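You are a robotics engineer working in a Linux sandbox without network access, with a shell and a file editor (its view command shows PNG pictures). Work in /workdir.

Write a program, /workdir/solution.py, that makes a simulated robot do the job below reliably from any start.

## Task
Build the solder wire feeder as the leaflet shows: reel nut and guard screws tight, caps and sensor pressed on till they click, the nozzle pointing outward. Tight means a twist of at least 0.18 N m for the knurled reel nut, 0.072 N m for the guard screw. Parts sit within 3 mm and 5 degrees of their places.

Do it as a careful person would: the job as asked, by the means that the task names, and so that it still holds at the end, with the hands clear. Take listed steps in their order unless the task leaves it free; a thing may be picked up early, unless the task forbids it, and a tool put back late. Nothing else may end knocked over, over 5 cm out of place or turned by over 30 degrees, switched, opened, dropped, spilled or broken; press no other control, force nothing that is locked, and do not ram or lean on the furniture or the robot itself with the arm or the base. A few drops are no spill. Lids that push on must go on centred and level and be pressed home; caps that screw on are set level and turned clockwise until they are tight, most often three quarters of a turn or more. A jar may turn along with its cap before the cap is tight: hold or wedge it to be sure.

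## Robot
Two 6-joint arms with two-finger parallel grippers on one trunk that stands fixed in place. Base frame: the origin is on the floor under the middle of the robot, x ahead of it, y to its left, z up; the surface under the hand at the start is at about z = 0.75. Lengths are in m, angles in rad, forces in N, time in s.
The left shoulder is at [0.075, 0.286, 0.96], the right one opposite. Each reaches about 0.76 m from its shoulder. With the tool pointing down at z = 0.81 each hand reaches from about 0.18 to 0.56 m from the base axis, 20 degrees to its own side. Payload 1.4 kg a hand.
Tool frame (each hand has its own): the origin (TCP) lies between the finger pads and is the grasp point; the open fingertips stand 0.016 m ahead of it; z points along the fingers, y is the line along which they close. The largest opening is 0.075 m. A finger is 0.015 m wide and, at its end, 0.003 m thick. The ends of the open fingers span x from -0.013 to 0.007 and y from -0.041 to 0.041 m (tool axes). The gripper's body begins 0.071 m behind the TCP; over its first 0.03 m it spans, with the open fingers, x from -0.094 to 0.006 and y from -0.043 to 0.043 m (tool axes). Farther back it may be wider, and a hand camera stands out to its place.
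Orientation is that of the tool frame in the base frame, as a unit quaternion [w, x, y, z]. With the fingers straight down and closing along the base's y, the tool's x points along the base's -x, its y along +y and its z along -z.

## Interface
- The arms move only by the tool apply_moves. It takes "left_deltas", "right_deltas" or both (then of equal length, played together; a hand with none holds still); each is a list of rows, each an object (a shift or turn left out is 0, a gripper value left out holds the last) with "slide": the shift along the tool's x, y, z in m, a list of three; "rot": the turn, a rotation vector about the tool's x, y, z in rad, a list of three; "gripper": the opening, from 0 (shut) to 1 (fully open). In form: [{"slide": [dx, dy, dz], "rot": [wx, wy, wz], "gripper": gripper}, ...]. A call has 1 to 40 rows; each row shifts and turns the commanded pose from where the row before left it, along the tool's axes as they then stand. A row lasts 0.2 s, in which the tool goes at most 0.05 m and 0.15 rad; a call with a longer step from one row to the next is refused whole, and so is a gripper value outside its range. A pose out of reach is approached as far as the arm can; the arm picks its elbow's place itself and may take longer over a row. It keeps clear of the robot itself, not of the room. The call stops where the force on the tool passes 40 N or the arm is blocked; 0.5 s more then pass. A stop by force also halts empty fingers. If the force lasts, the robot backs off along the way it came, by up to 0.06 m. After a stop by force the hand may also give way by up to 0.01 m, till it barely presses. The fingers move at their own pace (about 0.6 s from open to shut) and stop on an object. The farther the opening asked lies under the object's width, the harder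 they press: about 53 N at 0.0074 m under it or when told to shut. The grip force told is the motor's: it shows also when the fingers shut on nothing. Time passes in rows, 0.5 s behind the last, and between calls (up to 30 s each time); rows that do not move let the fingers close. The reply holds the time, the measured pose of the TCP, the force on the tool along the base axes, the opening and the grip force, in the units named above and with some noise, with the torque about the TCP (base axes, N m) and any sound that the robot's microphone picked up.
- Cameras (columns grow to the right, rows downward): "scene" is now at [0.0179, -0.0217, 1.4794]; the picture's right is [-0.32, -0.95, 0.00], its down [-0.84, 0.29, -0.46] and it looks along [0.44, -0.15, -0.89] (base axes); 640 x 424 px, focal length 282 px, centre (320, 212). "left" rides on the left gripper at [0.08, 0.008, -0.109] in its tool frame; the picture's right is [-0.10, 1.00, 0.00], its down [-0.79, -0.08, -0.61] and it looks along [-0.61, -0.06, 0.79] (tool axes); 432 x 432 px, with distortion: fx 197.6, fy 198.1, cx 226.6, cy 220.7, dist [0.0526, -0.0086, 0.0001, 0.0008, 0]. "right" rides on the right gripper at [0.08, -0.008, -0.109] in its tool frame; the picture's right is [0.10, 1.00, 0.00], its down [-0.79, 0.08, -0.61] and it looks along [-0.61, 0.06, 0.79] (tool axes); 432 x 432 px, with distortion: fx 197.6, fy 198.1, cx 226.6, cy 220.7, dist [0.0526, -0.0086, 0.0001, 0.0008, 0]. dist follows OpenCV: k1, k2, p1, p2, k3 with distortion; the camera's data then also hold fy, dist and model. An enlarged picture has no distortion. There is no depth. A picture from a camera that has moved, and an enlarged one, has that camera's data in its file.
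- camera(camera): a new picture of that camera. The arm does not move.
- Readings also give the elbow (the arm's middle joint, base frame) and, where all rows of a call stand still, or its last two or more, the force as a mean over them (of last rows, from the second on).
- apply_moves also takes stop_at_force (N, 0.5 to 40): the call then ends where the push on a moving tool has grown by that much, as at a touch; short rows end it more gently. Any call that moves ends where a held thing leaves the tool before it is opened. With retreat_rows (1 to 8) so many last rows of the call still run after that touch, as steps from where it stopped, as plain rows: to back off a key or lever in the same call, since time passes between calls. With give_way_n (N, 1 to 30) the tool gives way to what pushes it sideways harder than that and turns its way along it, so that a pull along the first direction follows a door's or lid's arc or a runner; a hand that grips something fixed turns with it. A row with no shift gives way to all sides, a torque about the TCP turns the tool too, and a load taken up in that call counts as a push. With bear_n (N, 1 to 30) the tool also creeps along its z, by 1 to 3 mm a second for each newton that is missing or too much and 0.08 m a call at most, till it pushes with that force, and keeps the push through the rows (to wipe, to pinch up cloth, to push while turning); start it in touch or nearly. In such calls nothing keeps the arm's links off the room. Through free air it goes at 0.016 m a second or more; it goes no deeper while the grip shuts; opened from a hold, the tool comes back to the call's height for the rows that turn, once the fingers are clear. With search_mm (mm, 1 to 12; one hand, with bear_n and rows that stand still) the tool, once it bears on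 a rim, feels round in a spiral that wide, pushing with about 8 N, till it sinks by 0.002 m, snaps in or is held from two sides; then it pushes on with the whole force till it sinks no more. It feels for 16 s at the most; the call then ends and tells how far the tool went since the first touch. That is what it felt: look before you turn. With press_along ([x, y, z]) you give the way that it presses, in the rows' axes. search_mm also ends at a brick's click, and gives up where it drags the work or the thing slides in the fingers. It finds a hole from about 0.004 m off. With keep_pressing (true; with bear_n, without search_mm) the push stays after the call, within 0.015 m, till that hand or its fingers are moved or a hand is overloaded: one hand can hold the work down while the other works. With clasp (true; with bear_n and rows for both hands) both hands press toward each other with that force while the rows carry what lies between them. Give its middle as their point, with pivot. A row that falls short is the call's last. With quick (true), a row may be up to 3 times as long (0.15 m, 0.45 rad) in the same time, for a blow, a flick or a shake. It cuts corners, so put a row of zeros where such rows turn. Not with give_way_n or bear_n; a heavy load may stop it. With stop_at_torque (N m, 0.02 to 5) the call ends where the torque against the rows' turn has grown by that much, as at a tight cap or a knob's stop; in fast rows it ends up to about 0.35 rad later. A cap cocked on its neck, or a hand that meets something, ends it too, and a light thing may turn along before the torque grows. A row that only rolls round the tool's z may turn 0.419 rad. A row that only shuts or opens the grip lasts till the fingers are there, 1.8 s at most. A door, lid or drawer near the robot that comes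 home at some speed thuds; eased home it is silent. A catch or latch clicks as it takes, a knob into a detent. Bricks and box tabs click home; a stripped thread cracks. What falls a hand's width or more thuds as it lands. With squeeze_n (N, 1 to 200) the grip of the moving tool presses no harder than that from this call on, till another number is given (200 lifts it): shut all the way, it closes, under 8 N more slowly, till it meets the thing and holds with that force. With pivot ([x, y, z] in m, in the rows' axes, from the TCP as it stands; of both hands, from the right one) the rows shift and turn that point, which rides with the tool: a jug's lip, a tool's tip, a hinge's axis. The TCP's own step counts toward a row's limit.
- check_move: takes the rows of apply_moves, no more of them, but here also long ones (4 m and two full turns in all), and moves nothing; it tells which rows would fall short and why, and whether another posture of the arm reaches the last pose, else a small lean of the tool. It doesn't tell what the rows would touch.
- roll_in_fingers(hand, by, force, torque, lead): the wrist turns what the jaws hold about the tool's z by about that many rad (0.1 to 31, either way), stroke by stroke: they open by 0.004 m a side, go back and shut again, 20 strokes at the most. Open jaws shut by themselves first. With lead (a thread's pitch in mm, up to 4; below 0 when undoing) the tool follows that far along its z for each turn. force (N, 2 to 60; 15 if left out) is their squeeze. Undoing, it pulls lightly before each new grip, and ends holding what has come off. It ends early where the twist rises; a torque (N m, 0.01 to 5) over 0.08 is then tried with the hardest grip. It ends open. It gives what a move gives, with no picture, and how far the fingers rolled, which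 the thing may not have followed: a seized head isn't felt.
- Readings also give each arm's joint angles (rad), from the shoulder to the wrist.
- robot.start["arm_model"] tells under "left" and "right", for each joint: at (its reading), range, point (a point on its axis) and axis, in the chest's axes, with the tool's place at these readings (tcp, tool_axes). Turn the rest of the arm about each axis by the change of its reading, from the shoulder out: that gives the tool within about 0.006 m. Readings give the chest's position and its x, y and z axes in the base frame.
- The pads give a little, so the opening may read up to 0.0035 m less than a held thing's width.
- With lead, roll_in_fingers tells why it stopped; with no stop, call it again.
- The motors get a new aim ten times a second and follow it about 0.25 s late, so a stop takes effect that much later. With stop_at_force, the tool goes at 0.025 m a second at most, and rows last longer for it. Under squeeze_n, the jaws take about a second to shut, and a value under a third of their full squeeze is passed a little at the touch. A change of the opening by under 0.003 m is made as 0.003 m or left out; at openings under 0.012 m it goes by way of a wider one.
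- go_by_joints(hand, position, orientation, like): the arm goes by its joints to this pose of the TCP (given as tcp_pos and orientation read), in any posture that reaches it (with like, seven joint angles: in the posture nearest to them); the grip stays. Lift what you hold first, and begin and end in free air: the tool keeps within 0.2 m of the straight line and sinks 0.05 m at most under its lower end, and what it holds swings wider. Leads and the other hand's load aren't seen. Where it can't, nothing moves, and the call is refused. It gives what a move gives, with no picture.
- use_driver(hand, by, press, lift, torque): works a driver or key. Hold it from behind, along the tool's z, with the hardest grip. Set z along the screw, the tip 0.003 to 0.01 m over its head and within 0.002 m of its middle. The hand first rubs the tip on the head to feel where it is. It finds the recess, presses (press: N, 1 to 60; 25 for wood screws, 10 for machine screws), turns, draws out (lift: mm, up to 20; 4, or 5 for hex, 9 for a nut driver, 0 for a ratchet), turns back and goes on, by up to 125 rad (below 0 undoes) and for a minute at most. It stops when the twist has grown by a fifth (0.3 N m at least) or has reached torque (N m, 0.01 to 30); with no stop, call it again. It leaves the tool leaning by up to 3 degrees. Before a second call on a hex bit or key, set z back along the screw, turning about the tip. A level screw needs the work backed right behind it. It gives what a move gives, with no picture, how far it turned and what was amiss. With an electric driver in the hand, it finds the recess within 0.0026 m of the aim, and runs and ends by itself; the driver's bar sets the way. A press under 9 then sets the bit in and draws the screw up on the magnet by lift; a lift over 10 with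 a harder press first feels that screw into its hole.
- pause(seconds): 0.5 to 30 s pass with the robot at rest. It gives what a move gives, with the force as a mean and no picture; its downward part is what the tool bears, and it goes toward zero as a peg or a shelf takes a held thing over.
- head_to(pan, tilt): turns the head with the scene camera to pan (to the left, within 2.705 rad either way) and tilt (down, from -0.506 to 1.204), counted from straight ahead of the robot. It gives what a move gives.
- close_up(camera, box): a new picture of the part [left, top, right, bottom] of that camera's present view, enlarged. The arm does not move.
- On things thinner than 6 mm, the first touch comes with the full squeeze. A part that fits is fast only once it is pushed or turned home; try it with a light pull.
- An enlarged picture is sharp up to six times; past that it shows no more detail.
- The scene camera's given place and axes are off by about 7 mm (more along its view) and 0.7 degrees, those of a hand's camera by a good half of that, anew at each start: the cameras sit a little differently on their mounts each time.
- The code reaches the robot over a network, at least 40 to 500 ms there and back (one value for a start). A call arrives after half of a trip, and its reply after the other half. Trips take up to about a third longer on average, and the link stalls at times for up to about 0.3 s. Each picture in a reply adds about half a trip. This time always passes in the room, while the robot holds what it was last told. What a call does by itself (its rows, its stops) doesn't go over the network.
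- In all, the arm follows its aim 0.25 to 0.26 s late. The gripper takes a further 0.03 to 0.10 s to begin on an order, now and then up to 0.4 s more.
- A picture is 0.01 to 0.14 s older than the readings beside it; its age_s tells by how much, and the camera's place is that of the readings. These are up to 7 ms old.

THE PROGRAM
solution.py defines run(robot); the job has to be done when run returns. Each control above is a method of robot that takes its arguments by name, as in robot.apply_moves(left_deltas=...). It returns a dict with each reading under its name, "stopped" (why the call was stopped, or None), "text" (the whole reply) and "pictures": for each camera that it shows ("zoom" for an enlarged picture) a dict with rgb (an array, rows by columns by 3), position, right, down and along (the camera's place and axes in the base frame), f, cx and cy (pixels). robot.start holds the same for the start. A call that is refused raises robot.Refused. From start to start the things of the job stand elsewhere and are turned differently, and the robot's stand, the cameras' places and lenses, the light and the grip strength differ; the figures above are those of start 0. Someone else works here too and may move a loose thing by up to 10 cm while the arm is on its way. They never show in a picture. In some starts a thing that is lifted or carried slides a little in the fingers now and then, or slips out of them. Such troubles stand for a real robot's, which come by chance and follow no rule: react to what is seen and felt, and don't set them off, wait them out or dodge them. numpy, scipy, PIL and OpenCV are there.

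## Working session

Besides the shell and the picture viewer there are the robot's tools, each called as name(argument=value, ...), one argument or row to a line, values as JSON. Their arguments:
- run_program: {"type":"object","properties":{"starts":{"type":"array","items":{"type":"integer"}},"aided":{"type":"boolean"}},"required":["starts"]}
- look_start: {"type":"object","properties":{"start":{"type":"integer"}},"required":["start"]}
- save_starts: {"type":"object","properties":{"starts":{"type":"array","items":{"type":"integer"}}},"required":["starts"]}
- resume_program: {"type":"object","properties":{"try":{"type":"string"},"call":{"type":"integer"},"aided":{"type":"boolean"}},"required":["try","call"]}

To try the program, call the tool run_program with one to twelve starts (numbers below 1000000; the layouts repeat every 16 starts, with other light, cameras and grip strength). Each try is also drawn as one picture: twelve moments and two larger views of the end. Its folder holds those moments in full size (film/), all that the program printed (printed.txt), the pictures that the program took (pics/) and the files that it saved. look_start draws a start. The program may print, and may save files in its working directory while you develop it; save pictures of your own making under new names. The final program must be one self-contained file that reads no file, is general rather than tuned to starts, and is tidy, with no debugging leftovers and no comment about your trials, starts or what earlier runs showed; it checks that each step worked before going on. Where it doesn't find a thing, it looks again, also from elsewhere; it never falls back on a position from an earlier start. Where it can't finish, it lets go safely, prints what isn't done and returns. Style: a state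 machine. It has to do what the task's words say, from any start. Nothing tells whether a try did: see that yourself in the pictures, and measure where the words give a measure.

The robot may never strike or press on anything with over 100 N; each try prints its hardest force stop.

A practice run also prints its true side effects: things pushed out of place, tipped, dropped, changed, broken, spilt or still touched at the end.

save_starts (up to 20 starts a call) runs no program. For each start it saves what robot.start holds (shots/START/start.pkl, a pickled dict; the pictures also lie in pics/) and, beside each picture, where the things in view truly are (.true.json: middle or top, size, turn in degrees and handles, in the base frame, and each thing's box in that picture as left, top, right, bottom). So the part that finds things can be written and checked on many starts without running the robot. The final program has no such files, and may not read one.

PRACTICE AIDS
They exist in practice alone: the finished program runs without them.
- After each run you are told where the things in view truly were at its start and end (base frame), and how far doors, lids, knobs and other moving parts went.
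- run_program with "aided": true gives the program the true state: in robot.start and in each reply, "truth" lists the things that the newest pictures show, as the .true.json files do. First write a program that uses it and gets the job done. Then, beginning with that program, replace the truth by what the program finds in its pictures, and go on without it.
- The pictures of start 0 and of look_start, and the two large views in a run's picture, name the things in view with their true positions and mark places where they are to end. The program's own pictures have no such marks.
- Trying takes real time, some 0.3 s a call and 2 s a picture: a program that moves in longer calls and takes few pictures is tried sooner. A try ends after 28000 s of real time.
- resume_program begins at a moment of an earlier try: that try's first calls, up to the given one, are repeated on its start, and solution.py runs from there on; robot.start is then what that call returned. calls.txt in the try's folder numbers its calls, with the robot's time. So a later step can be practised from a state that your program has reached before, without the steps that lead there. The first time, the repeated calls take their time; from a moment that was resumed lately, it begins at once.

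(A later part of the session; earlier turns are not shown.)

```bash
cd /workdir; cat src/g_room.py src/h_plan.py; cat t47.py
```

```text
# ---------------------------------------------------------------- keeping clear

def finger_points():
    """Points on the two faces of the finger on the +y side, with the jaws shut."""
    points = []
    for z in (16, 13, 9, 4, -1, -6, -11, -17, -23, -29, -35, -41, -48, -56):
        back = np.interp(z, (-56, -40, -11, 4, 16), (-64, -51, -28, -16.5, -3.3))
        thick = np.interp(z, (-56, -40, -11, 16), (38, 20, 8, 3))
        points += [(x, y, z) for x in np.linspace(back, 7.4, int((7.4 - back) / 6.5) + 2) for y in (0, thick)]
    return np.array(points) * MM


def box_points(low, high):
    """Points on the faces of a box."""
    grid = np.stack(np.meshgrid(*(np.linspace(a, b, int((b - a) / 17) + 2) for a, b in zip(low, high))), -1)
    points = grid.reshape(-1, 3)
    return points[((points == low) | (points == high)).any(1)] * MM


FINGER = finger_points()
FINGERTIP = FINGER[FINGER[:, 2] > 15 * MM]
BODY = np.vstack([box_points((-90, -40, -105), (4, 40, -71)), box_points((-90, -40, -52), (-60, 40, -52)),
                  box_points((-72, -28, -240), (-16, 28, -120)), box_points((76, -20, -135), (102, 20, -109)),
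                  box_points((10, -10, -135), (70, 10, -135))])
WRIST_MOTOR = np.vstack([along_x(circle(74, x, sides=10), -74) for x in (45, 65, 85, 105)]) * MM
UNDERSIDE = np.vstack([circle(100, 0, sides=8), circle(70, -35, sides=6), (0, 0, -50)]) * MM
LINE_OF_SIGHT = np.linspace((10, 0, -12), (70, 0, -110), 14) * MM
TRUNK = Shape([block(390, 800, 0, 140, (-40, 0)), block(240, 500, 0, 700, (-120, 0))] +
              [cylinder(100, 0, 260, (60, y), sides=12) for y in (300, -300)], spacing=200)
TRUNK_POSE = shift(z=0.75)
WRIST_BALLS = np.array([(-44, 0, -200, 90), (-44, 0, -130, 102), (-75, 30, -80, 30), (-75, -30, -80, 30),
                        (-25, 0, -35, 51), (89, 0, -122, 25)]) * MM


def fingers(opening, points=FINGER):
    return np.vstack([(points + (0, opening / 2, 0)) * (1, side, 1) for side in (1, -1)])


def limb_points(arm, joints):
    """Points on the undersides of the wrist and of the front of the forearm."""
    forearm, wrist, _ = links(arm.side, joints)
    middles = np.concatenate([apply(forearm, np.outer((0.4, 0.6, 0.8, 1), FOREARM)),
                              apply(wrist, np.outer((0.5, 1), -WRIST_DROP * UP))], -2)
    undersides = (middles[..., None, :] + UNDERSIDE).reshape(len(joints), 6 * len(UNDERSIDE), 3)
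    return np.hstack([undersides, apply(wrist, WRIST_MOTOR)])


def slabs_of(things):
    """Each solid of each thing as its outline from above and the height of its top."""
    solids = [apply(frame, solid) for shape, frame, *_ in things for solid in shape.corners]
    return [(cv2.convexHull(np.float32(solid[:, :2]))[:, 0], solid[:, 2].max()) for solid in solids]


def slabs_of_clutter(view, mask, level):
    """Unknown patches in a picture, taken for heaps with steep sides."""
    mm = view.scale(view.on_level(view.size / 2, level)) * MM
    mask = grown(grown(mask, -3 * mm), 3 * mm)
    inside = cv2.distanceTransform(np.uint8(mask), cv2.DIST_L2, 3) / mm
    depths = 0, 5, 10, 20, 35, 55, 80, 110, 140
    return [(view.on_level(line[::3], level)[:, :2], level + 2.2 * upper * MM)
            for depth, upper in zip(depths, depths[1:]) for line in blobs(inside > depth, 20)]


class Relief:
    """How high things stand, on grids that widen them by 1, 3, 6, 12 and 24 mm."""

    CORNER, EXTENT = np.array([-0.1, -0.85]), np.array([1.1, 1.6])
    CELLS = {1: MM, 3: MM, 6: 2 * MM, 12: 4 * MM, 24: 8 * MM}

    def __init__(self, level, slabs):
        self.level, self.layers = level, {}
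        for margin, cell in self.CELLS.items():
            heights = np.full(np.int32(self.EXTENT / cell), level + (margin > 6) * 4 * MM, np.float32)
            for outline, top in sorted(slabs, key=lambda slab: slab[1]):
                cv2.fillPoly(heights, [np.int32((outline - self.CORNER) / cell)[:, ::-1]], float(top + margin * MM / 2))
            self.layers[margin] = cv2.dilate(heights, disc(round(margin * MM / cell)))

    def height(self, points, margin):
        layer = self.layers[margin]
        i, j = (((points[..., k] - self.CORNER[k]) / self.CELLS[margin]).astype(np.int32).clip(0, layer.shape[k] - 1)
                for k in (0, 1))
        return layer[i, j]

    def hit(self, points, margin):
        """For each cloud of points, whether one of them is within that margin of something."""
        return (self.height(points, margin) > points[..., 2]).any(-1)

    def crowding(self, tools, opening):
        """What it costs to have the gripper at each pose: nothing in the open, endless in a collision."""
        cost = np.zeros(len(tools))
        for points, tolls in ((BODY, {6: np.inf, 12: 2.0, 24: 0.3}), (fingers(opening), {1: np.inf, 3: 1.0, 6: 0.3}),
                              (LINE_OF_SIGHT, {1: 1.0})):
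            for chosen in np.array_split(np.flatnonzero(cost < np.inf), len(tools) // 1000 + 1):
                cloud = apply(np.float32(tools[chosen]), points)
                for margin, toll in tolls.items():
                    cost[chosen] += np.where(self.hit(cloud, margin), toll, 0)
        return cost

    def cost(self, arm, tools, opening, rise):
        """What it costs that arm to come down to each pose from that much above it."""
        flat = tools.reshape(-1, 4, 4)
        cost = np.maximum(strain(arm, flat), strain(arm, shift(z=rise) @ flat))
        reached = cost < np.inf
        cost[reached] += self.crowding(flat[reached], opening)
        clear = cost < np.inf
        limbs = limb_points(arm, arm.solve(flat[clear]))
        cost[clear] += np.where(self.hit(limbs, 12), np.inf, self.hit(limbs, 24))
        return cost.reshape(tools.shape[:-2])

    def roomy(self, tool, opening):
        """That opening, made wider if the fingers stay well clear of everything at that pose."""
        wider = np.minimum(opening + np.array([10, 5]) * MM, FULLY_OPEN)
        return next((one for one in wider if not self.hit(apply(shift(z=4 * MM) @ tool, fingers(one)), 6)), opening)

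    def route(self, arm, goal, opening):
        """Legs of joint angles to the goal's: up, across and down, no higher and no farther drawn in than needed."""
        ends, best = np.array([arm.joints, goal]), (np.inf, None)
        load = apply(arm.held, arm.holding.shape.point[::5]) if arm.holding else np.zeros((0, 3))
        hand = np.vstack([fingers(opening), load])
        drawn_in = np.c_[ends[:, 0], [PARKED[1:5]] * 2, ends[:, 5]]
        for stops, height in product(([], [1], [0], [0, 1]), self.level + np.array([0, 0.06, 0.085, 0.11, 0.14, 0.17, 0.2])):
            up, down = (ascent(arm, end, height) for end in ends)
            corners = [up[-1], *drawn_in[stops], down[-1]]
            across = np.vstack([np.linspace(a, b, 30) for a, b in zip(corners, corners[1:])])
            legs, hits = [up, across, down[::-1]], 0
            for leg, margins in zip(legs, ((1, 6, 6), (12, 24, 24), (1, 6, 6))):
                tools = arm.tool_at(leg)
                for points, margin in zip((apply(tools, hand), apply(tools, BODY), limb_points(arm, leg)), margins):
                    hits += self.hit(points, margin).sum() + 20 * self.hit(points, 1).sum()
            best = min(best, (hits, [leg for leg in legs if np.ptp(leg, axis=0).max() > 0.015] or legs[1:2]),
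                       key=lambda one: one[0])
            if not hits:
                break
        return best[1]


def ascent(arm, joints, height):
    """Joint angles on the way straight up from these toward that height, as far as the elbow stays bent."""
    tool = arm.tool_at(joints)
    way = arm.line(tool, shift(z=max(height - tool[2, 3], 0)) @ tool)
    way[0] = joints
    return way[way[:, 2] >= min(joints[2], 0.6)]


def room_from_trunk(arm, tools):
    """How far the wrist and the hand are from the plate under the arms and from the arm's own foot."""
    balls = apply(tools, WRIST_BALLS[:, :3])
    over_plate = norm((np.stack([balls[..., 0], abs(balls[..., 1]), balls[..., 2]], -1) - (0.165, 0.42, 0.87)).clip(0), axis=-1)
    beside_foot = norm(balls[..., :2] - shoulder(arm.side)[:2], axis=-1) - 0.051
    return (np.minimum(over_plate, beside_foot) - WRIST_BALLS[:, 3]).min(-1)


def strain(arm, tools):
    """What it costs an arm to hold each pose: more near its limits and on the far side, endless beyond them."""
    room, clear = slack(arm.solve(tools)), room_from_trunk(arm, tools)
    cost = np.exp(-room.clip(0) / (0.1, 0.1, 0.2, 0.06, 0.3, 0.15)) @ (1, 1, 3, 1, 1, 1) + np.exp(-clear.clip(0) / 0.01)
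    return np.where((room.min(-1) > 0.03) & (clear > 0.002), cost + 4 * (arm.side * tools[..., 1, 3]).clip(0), np.inf)
# ---------------------------------------------------------------- planning the moves of a part

TILTS = radians([-30, -20, -10, 0, 10, 20, 28, 35, 40, 44])
FINGER_GAP = 4.5 * MM
PICK_RISE = 0.035
STAGING_COST = 2.5


def pinch(centre, azimuth, tilt, tips, lean=0.0, opening=0.0):
    """Tool poses that have the ends of the pads about a point and the lowest fingertip at that height."""
    tool = rz(azimuth) @ rx(lean) @ pointing(0, tilt)
    across = np.clip(1.5 + 6.5 * np.asarray(tilt), -3, 6.3)[..., None] * MM
    tool[..., :3, 3] = centre - across * tool[..., :3, 0] - 15 * MM * tool[..., :3, 2]
    tool[..., 2, 3] += tips - apply(tool, fingers(opening, FINGERTIP))[..., 2].min(-1)
    return tool


class Grips:
    """The ways to hold a kind of part in one rest: tool poses in the part's frame, the widths held and their costs."""

    def __init__(self, kind, up):
        self.kind, self.up, self.rest = kind, up, kind.resting(up)
        tools, widths, tolls = [], [], []
        for rank, line, width, place in kind.closings(up):
            centre = apply(self.rest, place)
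            tips = max(centre[2] - 5 * MM, 0.8 * MM)
            for side, tilt in product((pi / 2, -pi / 2), TILTS):
                tool = inv(self.rest) @ pinch(centre, heading(self.rest[:3, :3] @ line) + side, tilt, tips)
                if not kind.shape.juts_into(apply(tool, fingers(width + 2 * MM))):
                    tools.append(tool)
                    widths.append(width)
                    tolls.append((0, 0.2, 1)[min(rank, 2)] + 4 * (kind is SCREW) * max(tilt - 0.35, 0))
        self.poses, self.widths, self.tolls = np.array(tools).reshape(-1, 4, 4), np.array(widths), np.array(tolls)

    def set_down(self, up):
        """Which grips can stand the part in that rest, and the part's poses as they let go, leaning if need be."""
        rest, chosen, leaning = self.kind.resting(up), [], []
        for index, tool in enumerate(rest @ self.poses):
            tilt = np.arctan2(-tool[2, 0], -tool[2, 2])
            lean = tilt - np.clip(tilt, TILTS[0], max(TILTS[-1], 0.7 + tool[2, 3] / 0.15))
            frame = pose(rot(lean * tool[:3, 1])) @ rest
            if abs(tool[2, 1]) < 0.05 and abs(lean) < 0.6 * self.kind.steadiness(up, tool[:3, 1]) + 1e-3:
                chosen.append(index)
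                leaning.append(grounded(self.kind.shape, frame, 0.0))
        return np.array(chosen, int), np.array(leaning).reshape(-1, 4, 4)


class Move:
    """One carry: the arm, its grip, and where the part goes; rest is how it will lie if that is on the bench.

    askew is a pose from which the fingers take the part at a slant, so that it shifts as they close."""

    def __init__(self, cost, arm=None, grip=None, width=0.0, goal=None, rest=None, askew=None):
        self.cost, self.arm, self.grip, self.width = cost, arm, grip, width
        self.goal, self.rest, self.askew = goal, rest, askew

    @property
    def opening(self):
        return self.width + 2 * FINGER_GAP

    @property
    def approach(self):
        return self.grip if self.askew is None else self.askew


class Planner:
    """Finds the next carry that brings a part to one of its goals, by way of spots on the bench where needed.

    barred lists the poses, as (arm, tool pose), at which something has gone wrong."""

    def __init__(self, arms, relief, kind, goals, rise, spots, barred=()):
        self.arms, self.relief, self.kind, self.goals, self.rise = arms, relief, kind, goals, rise
        self.spots, self.barred = spots, barred

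    def cost(self, arm, tools, opening, rise):
        cost = self.relief.cost(arm, tools, opening, rise)
        for other, tool in self.barred:
            alike = (norm(tools[..., :3, 3] - tool[:3, 3], axis=-1) < 0.02) & (norm(tools - tool, axis=(-2, -1)) < 0.5)
            cost += 1.5 * alike * (other is arm)
        return cost

    def costs(self, arm, frames, grips, rise, chosen=slice(None)):
        """Per frame of the part and per grip."""
        tools, widths = frames @ grips.poses[chosen], grips.widths[chosen]
        cost = np.full(tools.shape[:2], np.inf)
        for width in np.unique(widths):
            same = widths == width
            cost[:, same] = self.cost(arm, tools[:, same], width + 2 * FINGER_GAP, rise)
        return cost + grips.tolls[chosen] / 2 + 0.25 * np.arccos(-tools[..., 2, 2].clip(-1, 1))

    def mounting(self, arm, grips):
        """Per grip, the best move that ends at a goal."""
        if not len(self.goals):
            return [Move(np.inf)] * len(grips.poses)
        cost = self.costs(arm, self.goals[:, None], grips, self.rise)
        tilts = np.arccos(-(self.goals[0] @ grips.poses)[:, 2, 2].clip(-1, 1))
        cost += self.kind.tilt_cost * tilts ** 2 + self.want_of_turn(cost)
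        return [Move(column.min(), arm, grip, width, self.goals[column.argmin()])
                for column, grip, width in zip(cost.T, grips.poses, grips.widths)]

    def want_of_turn(self, cost):
        """What it costs at each goal that the hand can't turn on clockwise from there, as the nut needs."""
        return (self.kind is NUT) * np.mean([np.roll(cost, k, axis=0) > 3 for k in range(1, 10)], axis=0) * 3

    def places(self, up):
        same_all_round = self.kind.folds == ROUND and abs(up[2]) > 0.9
        yaws = rz(radians(np.arange(0, 1 if same_all_round else 60 if self.kind.folds == 6 else 360, 20)))
        return np.array([shift(*spot) @ yaw for spot in self.spots for yaw in yaws])

    def plan(self, frame):
        """The first move of the cheapest way from that pose."""
        ups = self.kind.rests_from(frame[2, :3])
        grips = [Grips(self.kind, up) for up in ups]
        onward = {(arm, 0): self.mounting(arm, grips[0]) for arm in self.arms}
        here = {arm: self.costs(arm, frame[None, None], grips[0], PICK_RISE)[0] for arm in self.arms}

        def best():
            cost, move = min(((cost + move.cost, move) for arm in self.arms
                              for cost, move in zip(here[arm], onward[arm, 0])),
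                             key=lambda one: one[0], default=(np.inf, Move(np.inf)))
            return Move(cost, move.arm, move.grip, move.width, move.goal, move.rest)

        if best().cost > STAGING_COST + 1 and len(self.spots):
            onward.update({(arm, k): self.mounting(arm, grips[k]) for arm in self.arms for k in range(1, len(ups))})
            self.add_staging(grips, onward)
        return best()

    def add_staging(self, grips, onward):
        """Improve the moves onward from each grip by those that set the part down and take it anew."""
        places = [self.places(one.up) for one in grips]
        take = {(arm, k): self.costs(arm, (places[k] @ one.rest)[:, None], one, PICK_RISE)
                for arm in self.arms for k, one in enumerate(grips)}
        puts = []
        for (k, one), (j, other) in product(enumerate(grips), repeat=2):
            chosen, leaning = one.set_down(other.up)
            if len(chosen) and (j == k or other.up[2] > one.up[2] + 0.1):
                lean = np.arccos((leaning[:, 2, :3] @ other.up).clip(-1, 1))
                for arm in self.arms:
                    cost = take[arm, k] if j == k else self.costs(arm, places[j][:, None] @ leaning, one, PICK_RISE, chosen)
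                    puts.append((arm, k, j, chosen, leaning, cost + STAGING_COST + 2 * lean))
        for _ in range(3):
            worth = [np.min([(take[arm, k] + [move.cost for move in onward[arm, k]]).min(1, initial=np.inf)
                             for arm in self.arms], axis=0) for k in range(len(grips))]
            for arm, k, j, chosen, leaning, cost in puts:
                for index, frame, column in zip(chosen, leaning, cost.T + worth[j]):
                    if column.min() < onward[arm, k][index].cost:
                        place = places[j][column.argmin()]
                        onward[arm, k][index] = Move(column.min(), arm, grips[k].poses[index], grips[k].widths[index],
                                                     place @ frame, place @ grips[j].rest)

    def snatch(self, frame):
        """The best grip, askew and leaning if need be, that merely gets the part out of an awkward place.

        For this the relief has to include the part itself."""
        random, level, moves = np.random.default_rng(len(self.barred)), self.relief.level, [Move(np.inf)]
        closings = self.kind.closings(self.kind.rests_from(frame[2, :3])[0])
        height, count = apply(frame, self.kind.shape.cloud)[:, 2].max() - level, 100000 // len(closings)
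        for (rank, line, width, place), spare in product(closings, np.array([-3, 2, 9]) * MM):
            centre, opening = apply(frame, place), min(width + spare + 2 * FINGER_GAP, FULLY_OPEN)
            azimuth = heading(frame[:3, :3] @ line) + random.choice((pi / 2, -pi / 2), count)
            yaw, lean = random.normal(0, (0.4, 0.2), (count, 2)).T
            tilt = random.uniform(TILTS[0] - 0.1, TILTS[-1] + 0.1, count).clip(TILTS[0], TILTS[-1])
            tips = level + 0.8 * MM + 0.6 * height * random.random(count) ** 2
            tools = pinch(centre, azimuth + yaw, tilt, tips, lean, opening)
            upper = (tips - level + (opening + width) / 2 * sin(abs(lean))) / height
            toll = np.where((upper < 0.62) & (abs(yaw) < 0.8), 2 * abs(yaw) + 3 * abs(lean) + 6 * upper ** 2, np.inf)
            for arm in self.arms:
                cost = self.cost(arm, tools, opening, PICK_RISE) + toll
                k = cost.argmin()
                grip = inv(frame) @ pinch(centre, azimuth[k], tilt[k], tips[k])
                moves.append(Move(cost[k] + 2 * STAGING_COST + 0.3 * rank + 0.5 * (spare < 0), arm, grip, width + spare,
                                  askew=inv(frame) @ tools[k]))
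        return min(moves, key=lambda move: move.cost)

    def mount_as_held(self, move):
        """The best move to a goal with the part as it now sits in the fingers."""
        arm, grip = move.arm, inv(move.arm.held)
        tools = self.goals @ grip
        cost = self.cost(arm, shift(z=2 * MM) @ tools, move.opening, self.rise)
        cost += self.want_of_turn(cost) + [gap(tool, arm.tool)[1] for tool in tools]
        return Move(cost.min(), arm, grip, move.width, self.goals[cost.argmin()])

    def put_down(self, move, up):
        """The best move that sets the part on the bench as it now sits in the fingers; it lay with that axis up."""
        arm, shape, moves = move.arm, self.kind.shape, [Move(np.inf)]
        places = np.array([shift(*spot) @ yaw for spot in self.spots for yaw in rz(radians(np.arange(0, 360, 20)))])
        for tilt, rest in product(TILTS, self.kind.rests_from(up)) if len(places) else ():
            tool = pointing(0, tilt)
            cloud, middle = apply(tool @ arm.held, shape.cloud), apply(tool @ arm.held, shape.middle)
            low = min(cloud[:, 2].min(), apply(tool, FINGER)[:, 2].min() - MM)
            tools = places @ shift(-middle[0], -middle[1], -low) @ tool
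            cost = self.cost(arm, tools, move.opening, PICK_RISE) + 4 * norm(tools[:, :3, 3] - arm.tool[:3, 3], axis=1)
            goal = tools[cost.argmin()] @ arm.held
            lying = turned(goal, pose(turn_onto(goal[:3, :3] @ rest, UP)), apply(goal, shape.middle))
            lying = grounded(shape, lying, self.relief.level)
            moves.append(Move(cost.min() + 8 * gap(goal, lying)[1], arm, inv(arm.held), move.width, goal, lying))
        return min(moves, key=lambda one: one.cost)


class Turning:
    """The longest clockwise stroke that an arm can make, at one tilt, about the vertical through a point."""

    def __init__(self, arm, relief, point, width, tilt):
        self.arm, self.point, self.width, self.tool = arm, point, width, pinch(2 * MM * UP, 0, tilt, 0)
        self.opening, self.done, self.snug = width + 2 * FINGER_GAP, 0.0, False
        step = radians(5)
        azimuths = -step * np.arange(72)
        free = relief.cost(arm, shift(*point + 4.5 * MM * UP) @ rz(azimuths) @ self.tool, self.opening, 0.025) < 2.5
        runs = [np.argmin(np.r_[np.roll(free, -k), False]) for k in range(72)]
        reach = step * (max(runs) - 1)
        self.span = min(reach - 2 * step, radians(200))
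        self.first = azimuths[np.argmax(runs)] - (reach - self.span) / 2
        self.worth = self.span - abs(tilt) if self.span > 0.3 else -np.inf

    def at(self, angle, rise=0.0):
        return shift(*self.point + rise * UP) @ rz(self.first - angle) @ self.tool

    def angle(self):
        """How far into the stroke the hand stands."""
        return wrap(self.first - heading((self.arm.tool @ inv(self.tool))[:, 0]) - self.span / 2) + self.span / 2

    def arc(self, angles, rises):
        return self.arm.nearest(np.array([self.at(*place) for place in zip(np.linspace(*angles, 24), np.linspace(*rises, 24))]))


def free_spots(relief, bench, radius, count=12):
    """Places on the bench with room for a part, spread over where the hands work best."""
    x, y = np.meshgrid(np.arange(0.22, 0.53, 0.01), np.arange(-0.56, 0.5, 0.01))
    spots = np.c_[x.ravel(), y.ravel(), 0 * x.ravel() + relief.level]
    taken = relief.layers[6] > relief.level + MM
    room = cv2.distanceTransform(np.uint8(~taken), cv2.DIST_L2, 5) * relief.CELLS[6]
    room = room[tuple(np.int32((spots[:, :2] - relief.CORNER) / relief.CELLS[6]).T)] - radius
    inland = np.array([cv2.pointPolygonTest(np.float32(bench[:, :2]), spot[:2], True) for spot in spots]) - radius
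    worth = room.clip(None, 0.05) + inland.clip(None, 0.06) / 2 - norm((spots[:, :2] - (0.3, 0)) * (0.3, 0.1), axis=1)
    worth[(room < 0.008) | (inland < 0.02)] = -np.inf
    chosen = []
    while len(chosen) < count and worth.max() > -np.inf:
        chosen.append(spots[worth.argmax()])
        worth[norm(spots - chosen[-1], axis=1) < 0.07] = -np.inf
    return chosen


from t12 import *
import sys
keep=pickle.load(open('tmp/keep.pkl','rb')); ims=[]
for st in range(32,48):
    f,v=stitched(st); E,CT,ST=keep[st]; v.camera=E@v.camera; t0=time.time(); tr=truth(st)
    found,left=find_parts(v,KINDS,bench_outline(v,.75),[(CHASSIS,CT,.001),(TOOL_STAND,ST,.001)])
    txt=[]
    for sc,k,T in found:
        c=apply(T,k.shape.middle); o=min([o for o in tr if o[0]==k.name],key=lambda o:norm(c[:2]-o[1][:2]),default=None); d=norm(c[:2]-o[1][:2]) if o else 9
        if k is SCREW or d>.004:
            txt.append('%s %.2f %s up%.1f'%(k.name,sc,'%.0fmm'%(d*1000) if d<.05 else str(c[:2]),T[2,2]))
            p=v.pixel(c); h=20; ims.append(draw(v.cut(p-h,p+h),[(Shape([SCREW.shape.corners[0]/MM,SCREW.shape.corners[1]/MM],spacing=1.8) if k is SCREW else k.shape,T)],4,text='%d %.2f'%(st,sc)))
    cnt={k.name:sum(f[1] is k for f in found) for k in KINDS}
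    print(st,len(found),'; '.join(txt),'COUNT',{n:c for n,c in cnt.items() if c!=(2 if n in('roller cap','guard screw') else 1)})
sheet(ims,9)
```

```bash
cd /workdir; kill -- -$(cat /tmp/bash_jobs.1000/af9a1573a500/pid); export OMP_NUM_THREADS=1; sed -i 's/for st in range(32,48):/for st in (map(int,sys.argv[1:]) if sys.argv[1:] else range(32,48)):/' t47.py; timeout 200 python -u -m cProfile -s cumtime t47.py 32 2>&1 | head -40
```

```text
32 14 guard screw 0.79 [ 0.3 -0.5] up0.2; guard screw 0.73 1mm up0.2 COUNT {}
         26843822 function calls (26824057 primitive calls) in 58.087 seconds

   Ordered by: cumulative time

   ncalls  tottime  percall  cumtime  percall filename:lineno(function)
    391/1    0.004    0.000   58.088   58.088 {built-in method builtins.exec}
        1    0.003    0.003   58.088   58.088 t47.py:1(<module>)
        1    0.002    0.002   56.538   56.538 e_find.py:177(find_parts)
13651/8579    0.009    0.000   56.511    0.007 {built-in method builtins.max}
      139    0.011    0.000   56.507    0.407 e_find.py:195(readings_of)
      125    0.041    0.000   56.308    0.450 e_find.py:95(fit_lying)
     1098    2.097    0.002   40.973    0.037 c_view.py:176(__init__)
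    13340    2.360    0.000   36.126    0.003 c_view.py:109(outline)
   137251    8.798    0.000   24.484    0.000 b_shape.py:91(hides)
     3337    0.410    0.000   14.344    0.004 c_view.py:144(slide_match)
    13340    0.779    0.000    9.955    0.001 b_shape.py:106(edges)
   147640    2.631    0.000    8.490    0.000 numeric.py:1556(cross)
   692412    6.774    0.000    6.774    0.000 {method 'reduce' of 'numpy.ufunc' objects}
     9882    3.939    0.000    6.694    0.001 c_view.py:125(nearest_edges)
   370348    1.845    0.000    5.456    0.000 _linalg.py:2623(norm)
   443112    1.395    0.000    5.166    0.000 numeric.py:1482(moveaxis)
     3337    3.741    0.001    3.741    0.001 {matchTemplate}
   194318    1.059    0.000    3.691    0.000 a_geom.py:63(unit)
   204783    1.697    0.000    3.678    0.000 _linalg.py:557(inv)
   886555    2.024    0.000    3.156    0.000 numeric.py:1420(normalize_axis_tuple)
   381620    2.444    0.000    2.758    0.000 a_geom.py:51(apply)
    45508    0.591    0.000    2.149    0.000 c_view.py:31(pixel)
     9882    0.627    0.000    1.682    0.000 a_geom.py:23(rotvec)
    29648    1.638    0.000    1.638    0.000 {remap}
       56    0.008    0.000    1.386    0.025 __init__.py:1(<module>)
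    49960    0.047    0.000    1.236    0.000 {method 'max' of 'numpy.ndarray' objects}
    50968    0.044    0.000    1.195    0.000 {method 'min' of 'numpy.ndarray' objects}
    50008    0.027    0.000    1.189    0.000 _methods.py:41(_amax)
    473/1    0.003    0.000    1.161    1.161 <frozen importlib._bootstrap>:1349(_find_and_load)
    472/1    0.002    0.000    1.161    1.161 <frozen importlib._bootstrap>:1304(_find_and_load_unlocked)
    452/1    0.001    0.000    1.161    1.161 <frozen importlib._bootstrap>:911(_load_unlocked)
    367/1    0.001    0.000    1.160    1.160 <frozen importlib._bootstrap_external>:1017(exec_module)
   1114/3    0.002    0.000    1.160    0.387 <frozen importlib._bootstrap>:480(_call_with_frames_removed)
        1    0.000    0.000    1.159    1.159 t12.py:1(<module>)
```

```bash
cd /workdir; export OMP_NUM_THREADS=1; (nohup python -u t47.py > tmp/t47.out 2>&1 &) ; cat dev_tail.py; cat build.py; cat only.py fast.py; cat truth.py | head -30
```

```text
# ================================================================ DEV
import pickle, io, base64, time, traceback, os, zlib
np.set_printoptions(precision=1, suppress=True, linewidth=200)
_print = print
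KINDS = DISC, COLLAR, NUT, PINCH_ROLLER, DRIVE_ROLLER, REEL, CAP, INLET, NOZZLE, SENSOR, GUARD, SCREW
_carrying=Shape.carrying
def _carry(self,things):
    w=_carrying(self,things); w.load=[([k.shape for k in KINDS].index(s),p.tolist()) for s,p in things]; return w
Shape.carrying=_carry
class D: calls=0; log=open('log.txt','w'); fits=[]; job=None; n=0; shots=[]
def print(*a):
    D.log.write('[%d %.0fs] '%(D.calls,D.job.link.reply['time_s'] if D.job else 0)+' '.join('%.1fmm'%(x*1000) if isinstance(x,np.floating) else str(x) for x in a)+'\n'); D.log.flush()
def _names():
    return {**{id(k):('kind',i) for i,k in enumerate(KINDS)},**{id(k):('step',i) for i,k in enumerate(STEPS)},**{id(k.shape):('shape',i) for i,k in enumerate(KINDS)},id(CHASSIS):('g','CHASSIS'),id(TOOL_STAND):('g','TOOL_STAND'),id(DECK_PLATE):('g','DECK_PLATE'),
            **{id(v):('g',k) for k,v in globals().items() if isinstance(v,type) and v.__module__==__name__}}
def dumps(obj,robot=None):
    names=_names()
    class P(pickle.Pickler):
        def persistent_id(self,o):
            if robot is not None and o is robot: return ('robot',0)
            if type(o) is Shape and hasattr(o,'load'): return ('asm',o.load)
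            if type(o) is Shape and id(o) not in names: return ('jaws',getattr(o,'width',75))
            return names.get(id(o))
    f=io.BytesIO(); P(f).dump(obj); return f.getvalue()
def loads(b,robot=None):
    class U(pickle.Unpickler):
        def persistent_load(self,p):
            t,i=p
            return robot if t=='robot' else KINDS[i] if t=='kind' else STEPS[i] if t=='step' else KINDS[i].shape if t=='shape' else jaws_shape(i) if t=='jaws' else CHASSIS.carrying([(KINDS[k].shape,np.array(p)) for k,p in i]) if t=='asm' else globals()[i]
    return U(io.BytesIO(b)).load()
_js=jaws_shape
def jaws_shape(w):
    s=_js(w); s.width=w; return s
_call=Link.__call__
def _logged(self,control,**a):
    D.calls+=1
    r=_call(self,control,**a)
    extra=[l for l in r['text'].split('\n') if not any(l.startswith(p) for p in ('time_s','left_','right_','chest','head pan','left joints allow','right joints allow','stops so far','hardest press'))]
    if control not in('close_up','camera') and (r['stopped'] or extra) and 'torque grew' not in (r['stopped'] or ''): print('  ',control,{k:v for k,v in a.items() if 'deltas' not in k and k!='press_along'},'->',(' | '.join(extra) or r['stopped']).replace('; the commanded pose is now the measured one','')[:400])
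    if 'truth' in r: D.truth=r['truth']
    return r
Link.__call__=_logged
_look=Arm.look
def _looked(self,*a,**k):
    p=self.read; v=_look(self,*a,**k)
    v.tag=D.calls; v.tool=self.tool; v.width=self.width; return v
Arm.look=_looked
def keep_view(name,view,**data):
    if not hasattr(view,'tag'): return
    f='v%03d'%view.tag
    if not os.path.exists(f+'.jpg'): cv2.imwrite(f+'.jpg',np.uint8(view.rgb)[...,::-1],[cv2.IMWRITE_JPEG_QUALITY,98,cv2.IMWRITE_JPEG_SAMPLING_FACTOR,cv2.IMWRITE_JPEG_SAMPLING_FACTOR_444])
    D.shots.append(dict(data,name=name,tag=view.tag,f=view.f,cx=view.centre[0]+.5,cy=view.centre[1]+.5,camera=view.camera,tool=view.tool,width=view.width))
def delta(a,b,m=np.zeros(3),ax=np.eye(3)): return '%s %s'%((apply(a,m)-apply(b,m))@ax*1000,degrees(rotvec(a@inv(b)))@ax)
_fl=fit_lying
def fit_lying(view,kind,frame,span,others,*a,**k):
    s,T=_fl(view,kind,frame,span,others,*a,**k)
    if hasattr(view,'tag') and view.size[0]==432:
        print('   lying',kind.name,'%.2f'%s,delta(kind.nearest_turn(T,frame),frame,kind.shape.middle)); keep_view('lying',view,kind=kind,shape=kind.shape,start=frame,pose=T,others=others,q=s)
    return s,T
_fh=fit_held
def fit_held(view,kind,expected,tool,others,*a,**k):
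    F=_fh(view,kind,expected,tool,others,*a,**k)
    print('   held',kind.name,'%.2f w%.1f'%(F.quality,view.width*1000),delta(F.pose,expected,kind.shape.middle,tool[:3,:3])); keep_view('held',view,kind=kind,shape=kind.shape,start=expected,pose=F.pose,others=others,q=F.quality)
    return F
_Fi=Fit.__init__
def _fi(self,views,shape,start,leeway,others=(),*a,**k):
    _Fi(self,views,shape,start,leeway,others,*a,**k); self.view=views[0]; self.args=dict(shape=shape,start=start,others=others); D.last=self
Fit.__init__=_fi
_learn=Calibration.learn
def _learned(self,arm,fit):
    print('   chassis',arm.name,'%.2f %d'%(fit.quality,fit.length),delta(fit.pose,self.chassis(),apply(inv(fit.pose),arm.tool[:3,3])))
    keep_view('chassis',fit.view,pose=fit.pose,q=fit.quality,**fit.args); _learn(self,arm,fit)
Calibration.learn=_learned
_sc=Cell.sight_chassis
def _sighted(self,*a,**k):
    r=_sc(self,*a,**k)
    if r is None: F=D.last; print('   chassis NOT SEEN %.2f %d'%(F.quality,F.length)); keep_view('nochassis',F.view,pose=F.pose,q=F.quality,**F.args)
    return r
Cell.sight_chassis=_sighted
_settle=Arm.settle
def _settled(self,goal,*a,**k):
    c=D.calls; r=_settle(self,goal,*a,**k); (r and D.calls-c<4) or print('   settle',D.calls-c,r,delta(self.tool,goal)); return r
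Arm.settle=_settled
def tilt_of(T): return round(degrees(np.arctan2(-T[2,0],-T[2,2])))
RESUME=None; SKIP=True; D.troubles=[]
Link.clicks=0
FAST=False; ONLY=None
TRUE={'brake disc':'brake disc','collar':'reel collar','reel nut':'knurled reel nut','reel':'solder wire reel','nozzle':'outlet nozzle','sensor':'wire sensor','guard':'roller guard'}
def true_of(name,near):
    T=getattr(D,'truth',None)
    if isinstance(T,dict): T=T.get('things') or [t for v in T.values() for t in (v if isinstance(v,list) else [])]
    c=[t for t in T or [] if t['name']==TRUE.get(name,name)]
    return min(c,key=lambda t:norm(t['centre']-near)) if c else None
def true_rel(job,kind,near):
    c=true_of('feeder chassis',near); p=true_of(kind.name,near)
    if c: D.tc=c
    c=getattr(D,'tc',None)
    if not c or not p: return None
    C=shift(*c['centre'][:2],.75)@rz(radians(c['yaw']))
    return apply(inv(C),p['centre']),p['tilt'],wrap(p['yaw']-c['yaw'],360/kind.folds)
def hook(job,state):
    name=state.__name__
    if ONLY and name=='begin': job.todo=[s for i,s in enumerate(STEPS) if i in ONLY]
    if name=='insert':
        T=job.arm.tool@job.arm.held; m=apply(T,job.step.kind.shape.middle); t=true_rel(job,job.step.kind,m)
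        if t: print('   truth-est',(t[0]-apply(inv(job.sighted),m))*1000,'tilt',t[1],'est %.0f'%degrees(np.arccos(T[2,2])),'yaw %.0f'%(t[2]-wrap(degrees(heading((inv(job.sighted)@T)[:,0])),360/job.step.kind.folds)))
    if getattr(D,'checked',None):
        s=D.checked; D.checked=None; m=apply(s.place(np.eye(4),s.seat),s.kind.shape.middle); t=true_rel(job,s.kind,apply(job.chassis,m))
        if t: print('   truth-seat',(t[0]-m)*1000,'tilt',t[1],'yaw %.0f'%t[2])
    if name=='check': D.checked=job.step
    if FAST and name=='stroke' and job.turning.done>radians(FAST):
        job.arm.glide(job.turning.at(0,0.03)); job.todo.pop(0); return job.choose
    return state
def run(robot):
    if RESUME:
        D.calls,name,job=loads(zlib.decompress(base64.b64decode(RESUME)),robot); job.link.reply={**job.link.reply,**robot.start}; state=getattr(job,name)
    else: job=Job(robot); state=job.begin
    D.job=job; states={}; t0=time.time()
    try:
        while state:
            state=hook(job,state)
            if not state: break
            name=state.__name__; txt=''
            if name=='pick': m=job.move; txt='%s %s cost %.1f %s tilt %d>%d %s'%(job.part.kind.name,job.part.pose[:3,3]*1000,m.cost,m.arm.name,tilt_of(job.part.pose@m.approach),0 if m.goal is None else tilt_of(m.goal@m.grip),'SNATCH %d'%degrees(gap(m.askew,m.grip)[1]) if m.goal is None else 'mount' if m.rest is None else 'stage %s'%(m.rest[:2,3]*1000))
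            if name not in('stroke','choose'): print(name.upper(),txt)
            cpu=time.process_time()
            if getattr(job,'picture',None) is None:
                keep=job.link.reply; job.link.reply={k:v for k,v in keep.items() if k not in('pictures','truth','arm_model')}; states[D.calls,name]=zlib.compress(dumps((D.calls,name,job),robot)); job.link.reply=keep
            state=job.advance(state)
            if time.process_time()-cpu>8: print('   cpu %.0fs'%(time.process_time()-cpu))
            if state and state.__name__=='give_up': print('TROUBLE',job.trouble); D.troubles.append(str(job.trouble))
            if state and state.__name__=='finish' and job.trouble and SKIP and job.todo and len(D.troubles)<4 and job.hiding is not None:
                job.trouble=None; s=job.todo.pop(0); job.todo=[t for t in job.todo if t is not s]; state=job.choose
            if name in('take_stock','search'): print('   stock',len(job.loose),'missing',[k.name for k in job.missing()])
    except Exception as e:
        print(traceback.format_exc()); _print('ERROR',repr(e))
    finally:
        open('views.pkl','wb').write(dumps(D.shots)); pickle.dump(states,open('states.pkl','wb'))
        _print(D.troubles,'left',len(job.todo),'calls',D.calls,'sim %.0fs real %.0fs'%(job.link.reply['time_s'],time.time()-t0))
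import sys,glob,pickle,base64
# build.py            final program
# build.py dev [exp.py] [RUNDIR CALL STATE]
src=''.join(open(f).read().rstrip('\n')+'\n\n\n' for f in sorted(glob.glob('/workdir/src/[a-z]_*.py'))).rstrip('\n')+'\n'
a=sys.argv[1:]
if a:
    src+=open('/workdir/dev_tail.py').read(); a=a[1:]
    if a and a[0].endswith('.py'): src+=open(a[0]).read(); a=a[1:]
    if a:
        S=pickle.load(open(glob.glob(f'/workdir/runs/{a[0]}*/states.pkl')[0],'rb')); k=[k for k in S if k[0]==int(a[1]) and (len(a)<3 or k[1]==a[2])][0]
        src+='RESUME=%r\n'%base64.b64encode(S[k]).decode(); print('resume',k)
open('/workdir/solution.py','w').write(src); compile(src,'s','exec'); print(len(src.split('\n')),'lines')
FAST=150; ONLY=[7,8,9,10,11]
FAST=150
import json,glob,re,os,pickle
NAMES={'brake disc':'brake disc','solder wire reel':'reel','reel collar':'collar','drive roller':'drive roller','pinch roller':'pinch roller','inlet guide':'inlet guide','outlet nozzle':'nozzle','roller guard':'guard','knurled reel nut':'reel nut','roller cap':'roller cap','wire sensor':'sensor','guard screw':'guard screw','feeder chassis':'chassis','electric cross screwdriver':'driver'}
def truth(k):
    out=[]
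    for f in glob.glob(f'/workdir/shots/{k%16}/pics/*.true.json'):
        for t in json.load(open(f))['things']:
            if t['name'] in NAMES and not any(o[0]==NAMES[t['name']] and abs(o[1][0]-t['centre'][0])+abs(o[1][1]-t['centre'][1])<.005 for o in out): out.append((NAMES[t['name']],t['centre'],t['yaw']))
    return out
if __name__=='__main__':
    for k in range(16):
        t=truth(k); print(k,len(t),[ (o[1][:2]) for o in t if o[0]=='guard screw'],len([o for o in t if o[0]=='roller cap']))
```

```bash
cd /workdir; cat lg.py dv.py t31.py; python lg.py 024_start53 | head -120
```

```text
import sys,re,glob
# lg.py RUN [from to]  : full lines in range;  without range: one line per pick
f=glob.glob('/workdir/runs/%s*/log.txt'%sys.argv[1])[0]; L=[l for l in re.sub(r'( \| )?(stops so far|hardest press)[^|\n]*?(?= \||\n)','',open(f).read()).replace('->  | ','-> ').split('\n') if not l.endswith('-> ')]
def sq(s): return re.sub(r'\[ +','[',re.sub(r' +',' ',s)).replace('-0. ','0 ').replace('. ',' ').replace('.]',']').replace(' ]',']')
if sys.argv[2:]:
    for l in L:
        m=re.match(r'\[(\d+) (\d+)s\]',l)
        if not m or int(sys.argv[2])<=int(m.group(1))<=int(sys.argv[3]): print(sq(re.sub(r'^\[(\d+) \d+s\]',r'\1',l))[:230])
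else:
    out=''; n=0
    for l in L:
        m=re.match(r'\[(\d+) (\d+)s\] (.*)',l)
        if not m: out+='\n'+l if l else ''; continue
        c,t,r=m.groups(); w=r.split()
        if n and w[0]!='turned': out+=' (%d strokes %s)'%(n,last); n=0
        if w[0]=='turned': n+=1; last=w[3]
        elif w[0]=='PICK': out+='\n%s %ss %s'%(c,t,re.sub(r'\[.*?\] cost ','',r[5:],count=1).replace('right tilt ','r').replace('left tilt ','l').replace(' mount',''))
        elif w[0]=='FASTEN': out+='\n%s %ss FASTEN'%(c,t)
        elif w[0] in('MISS','LOST','SURVEY','REPLAN','SET_ASIDE','GIVE_UP'): out+=' %s@%s'%(w[0],c)
        elif w[0] in('INSERT','SEARCH'): out+=' '+w[0][0]
        elif w[0]=='TROUBLE' or w[0]=='The': out+=' '+r
        elif w[0]=='seated': out+=' seat'+w[1]+'/'+re.search(r'\[(.*?)\]',r).group(1).split()[2]
        elif w[0]=='truth-est': out+=' e'+re.search(r'\[(.*?)\]',r).group(0)
        elif w[0]=='truth-seat':
            v=[float(x) for x in re.search(r'\[(.*?)\]',r).group(1).split()]
            if max(map(abs,v))>1.6 or int(w[-3])>2: out+=' TRUE'+r.split('truth-seat')[1]
        elif w[0]=='pull': out+=' '+r
        elif w[0] in('RETAKE','GONE'): out+=' %s@%s'%(w[0],c)
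        elif w[0]=='turning': out+=' '+' '.join(w[1:])
        elif w[0]=='stock' and '[]' not in r: out+=' '+r.split('missing')[1]
        elif 'NOT SEEN' in r: out+=' NOCHASSIS@'+c
        elif w[0] in('lying','held') and float(re.search(r' (\d\.\d\d)',r).group(1))<.6: out+=' %s%s@%s'%(w[0],re.search(r' (\d\.\d\d)',r).group(1),c)
        elif '->' in r: out+=' snap%s'%re.search(r'\d+',r).group() if r.endswith('heard: snap') and 'bear' in r else ' search@'+c if 'search_mm' in r else ' {%s@%s}'%(r.split('->')[1].strip()[:70],c)
    print(sq(out))
import pickle, json, glob, os, sys
_g={'__name__':'sol'}
for _f in sorted(glob.glob('/workdir/src/[a-z]_*.py')): exec(compile(open(_f).read(),_f,'exec'),_g)
_g['KINDS']=tuple(_g[k] for k in 'DISC COLLAR NUT PINCH_ROLLER DRIVE_ROLLER REEL CAP INLET NOZZLE SENSOR GUARD SCREW'.split())
globals().update({k:v for k,v in _g.items() if k!='__name__'})
def campose(pic): return camera_pose(pic)
def ortho(T): return T
def view_of(pic): return View(pic,campose(pic))
def view_file(f):
    p=json.load(open(f+'.json')); p['rgb']=cv2.imread(f+'.png')[...,::-1].copy(); return view_of(p)
def loads(b,robot=None):
    import io
    class U(pickle.Unpickler):
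        def persistent_load(self,p):
            t,i=p
            return robot if t=='robot' else KINDS[i] if t=='kind' else STEPS[i] if t=='step' else KINDS[i].shape if t=='shape' else jaws_shape(i) if t=='jaws' else CHASSIS.carrying([(KINDS[k].shape,np.array(p)) for k,p in i]) if t=='asm' else _g[i]
    return U(io.BytesIO(b)).load()
def rundir(r): return glob.glob(f'/workdir/runs/{r}*')[0]
def shots(r):
    d=rundir(r); S=loads(open(d+'/views.pkl','rb').read())
    for s in S: s['view']=View(dict(s,rgb=cv2.imread(d+'/v%03d.jpg'%s['tag'])[...,::-1]),s['camera'])
    return S
def state(r,call,name=None):
    import zlib
    S=pickle.load(open(rundir(r)+'/states.pkl','rb')); k=[k for k in S if k[0]==call and name in(None,k[1])][0]
    return loads(zlib.decompress(S[k]))[2]
def delta(a,b,m=np.zeros(3),ax=np.eye(3)): return '%s %s'%((apply(a,m)-apply(b,m))@ax*1000,degrees(rotvec(a@inv(b)))@ax)
def draw(v,items,k=1,others=(),text=''):
    im=cv2.resize(np.uint8(v.rgb.clip(0,255)),None,fx=k,fy=k,interpolation=cv2.INTER_CUBIC)
    for sh,T in items:
        _,px,n,l=v.outline(sh,T,others,most=5000)
        for p in px: cv2.circle(im,tuple(np.int32(((p+.5)*k-.5)*8)),4,(255,0,255),-1,cv2.LINE_AA,3)
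    cv2.putText(im,text,(4,16),0,.55,(255,255,0),2)
    return im
def sheet(ims,cols,f='/workdir/tmp/a.png',scale=1):
    h=max(i.shape[0] for i in ims); w=max(i.shape[1] for i in ims)
    M=np.zeros((h*((len(ims)+cols-1)//cols),w*cols,3),np.uint8)
    for k,i in enumerate(ims): M[k//cols*h:k//cols*h+i.shape[0],k%cols*w:k%cols*w+i.shape[1]]=i
    if scale!=1: M=cv2.resize(M,None,fx=scale,fy=scale,interpolation=cv2.INTER_AREA)
    cv2.imwrite(f,M[...,::-1])
np.set_printoptions(precision=2,suppress=True,linewidth=170)

def tilt_of(T): return round(degrees(np.arctan2(-T[2,0],-T[2,2])))
np.set_printoptions(precision=1, suppress=True, linewidth=200)
from dv import *
ims=[]
for a in sys.argv[1:]:
    r,tags=a.split(':'); S=shots(r)
    for s in S:
        if any(int(t.split('-')[0])<=s['tag']<=int(t.split('-')[-1]) for t in tags.split(',')): ims.append(draw(s['view'],[(s['shape'],s['pose'])],others=s['others'],text='%s %d %s %.2f'%(r[-2:],s['tag'],s['name'],s['q'])))
n=len(ims); sheet(ims,min(n,3) if n<7 else 4 if n<13 else 6,scale=1 if n<7 else .85 if n<13 else .7)
 SURVEY@6 S
29 52s guard 0.3 r-10>-10 e[-0.8 2.6 0.1] I seat0.99/0.9
50 109s guard screw 2.2 r35>-44 seat0.95/0.4 e[-0.6 0.8 -0.7] I seat0.95/0.1 seat0.89/-3 seat0.99/-1.2 TRUE [0.5 0.4 5] tilt 0 yaw -2 RETAKE@76 seat0.97/0.1 e[-0.3 -0.4 -1] I seat0.96/0.9 seat0.94/0 seat0.42/8.5 seat0.56/-2.1 NOCHASSIS@106 NOCHASSIS@107 TRUE [-0.1 -0.4 5] tilt 0 yaw -3
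107 201s guard screw 3.0 r28>-51 lying0.26@109 lying0.25@109 SURVEY@109 S
120 215s guard screw 1.2 r-20>59 seat0.95/-0.1 e[1.4 -0.5 0] I seat0.84/0 seat0.97/-0.4 e[2.2 -0.5 0.7] I seat0.94/0.2 seat0.96/-0.3 e[2.2 -0.1 0.7] I seat0.91/-0.1 seat0.97/-0.2 e[3 -1 0.2] I seat0.93/0.6 seat0.96/0.4 e[2.5 -1.9 -0.1] I seat0.93/0.6 seat0.93/-0.1 e[3.3 -1 -0.1] I seat0.94/0.4 seat0.97/-0.1 e[3.1 -0.4 0.4] I seat0.93/0.6 SET_ASIDE@205
212 389s guard screw 1.4 r-10>69 seat0.85/0 e[-2.3 1 -0.9] I seat0.88/0 seat0.92/-0.1 e[-2.4 0.9 -0.9] I seat0.89/0 seat0.93/0 e[-1.5 1.1 -0.6] I seat0.90/0 seat0.91/-0.1 e[-1.9 1.1 0] I seat0.87/0 seat0.91/-0.1 e[-2.5 1.2 -0.2] I seat0.92/0 seat0.90/-0.2 e[-1.6 0.6 -0.1] I seat0.85/0.4 seat0.88/0.4 e[-1.8 1.5 -0.8] I seat0.86/0.3 SET_ASIDE@288
295 518s guard screw 1.4 r-10>69
297 519s guard screw 1.7 r-10>69 seat0.95/0 e[-1.9 0.5 -0.8] I seat0.89/0.2 seat0.89/-3.9 seat0.90/-0.2 TRUE [0.7 -0.2 5] tilt 0 yaw -6
322 556s FASTEN right 160 20 (1 strokes 160)
333 593s FASTEN right 200 0 (1 strokes 199) The feeder is built.
```

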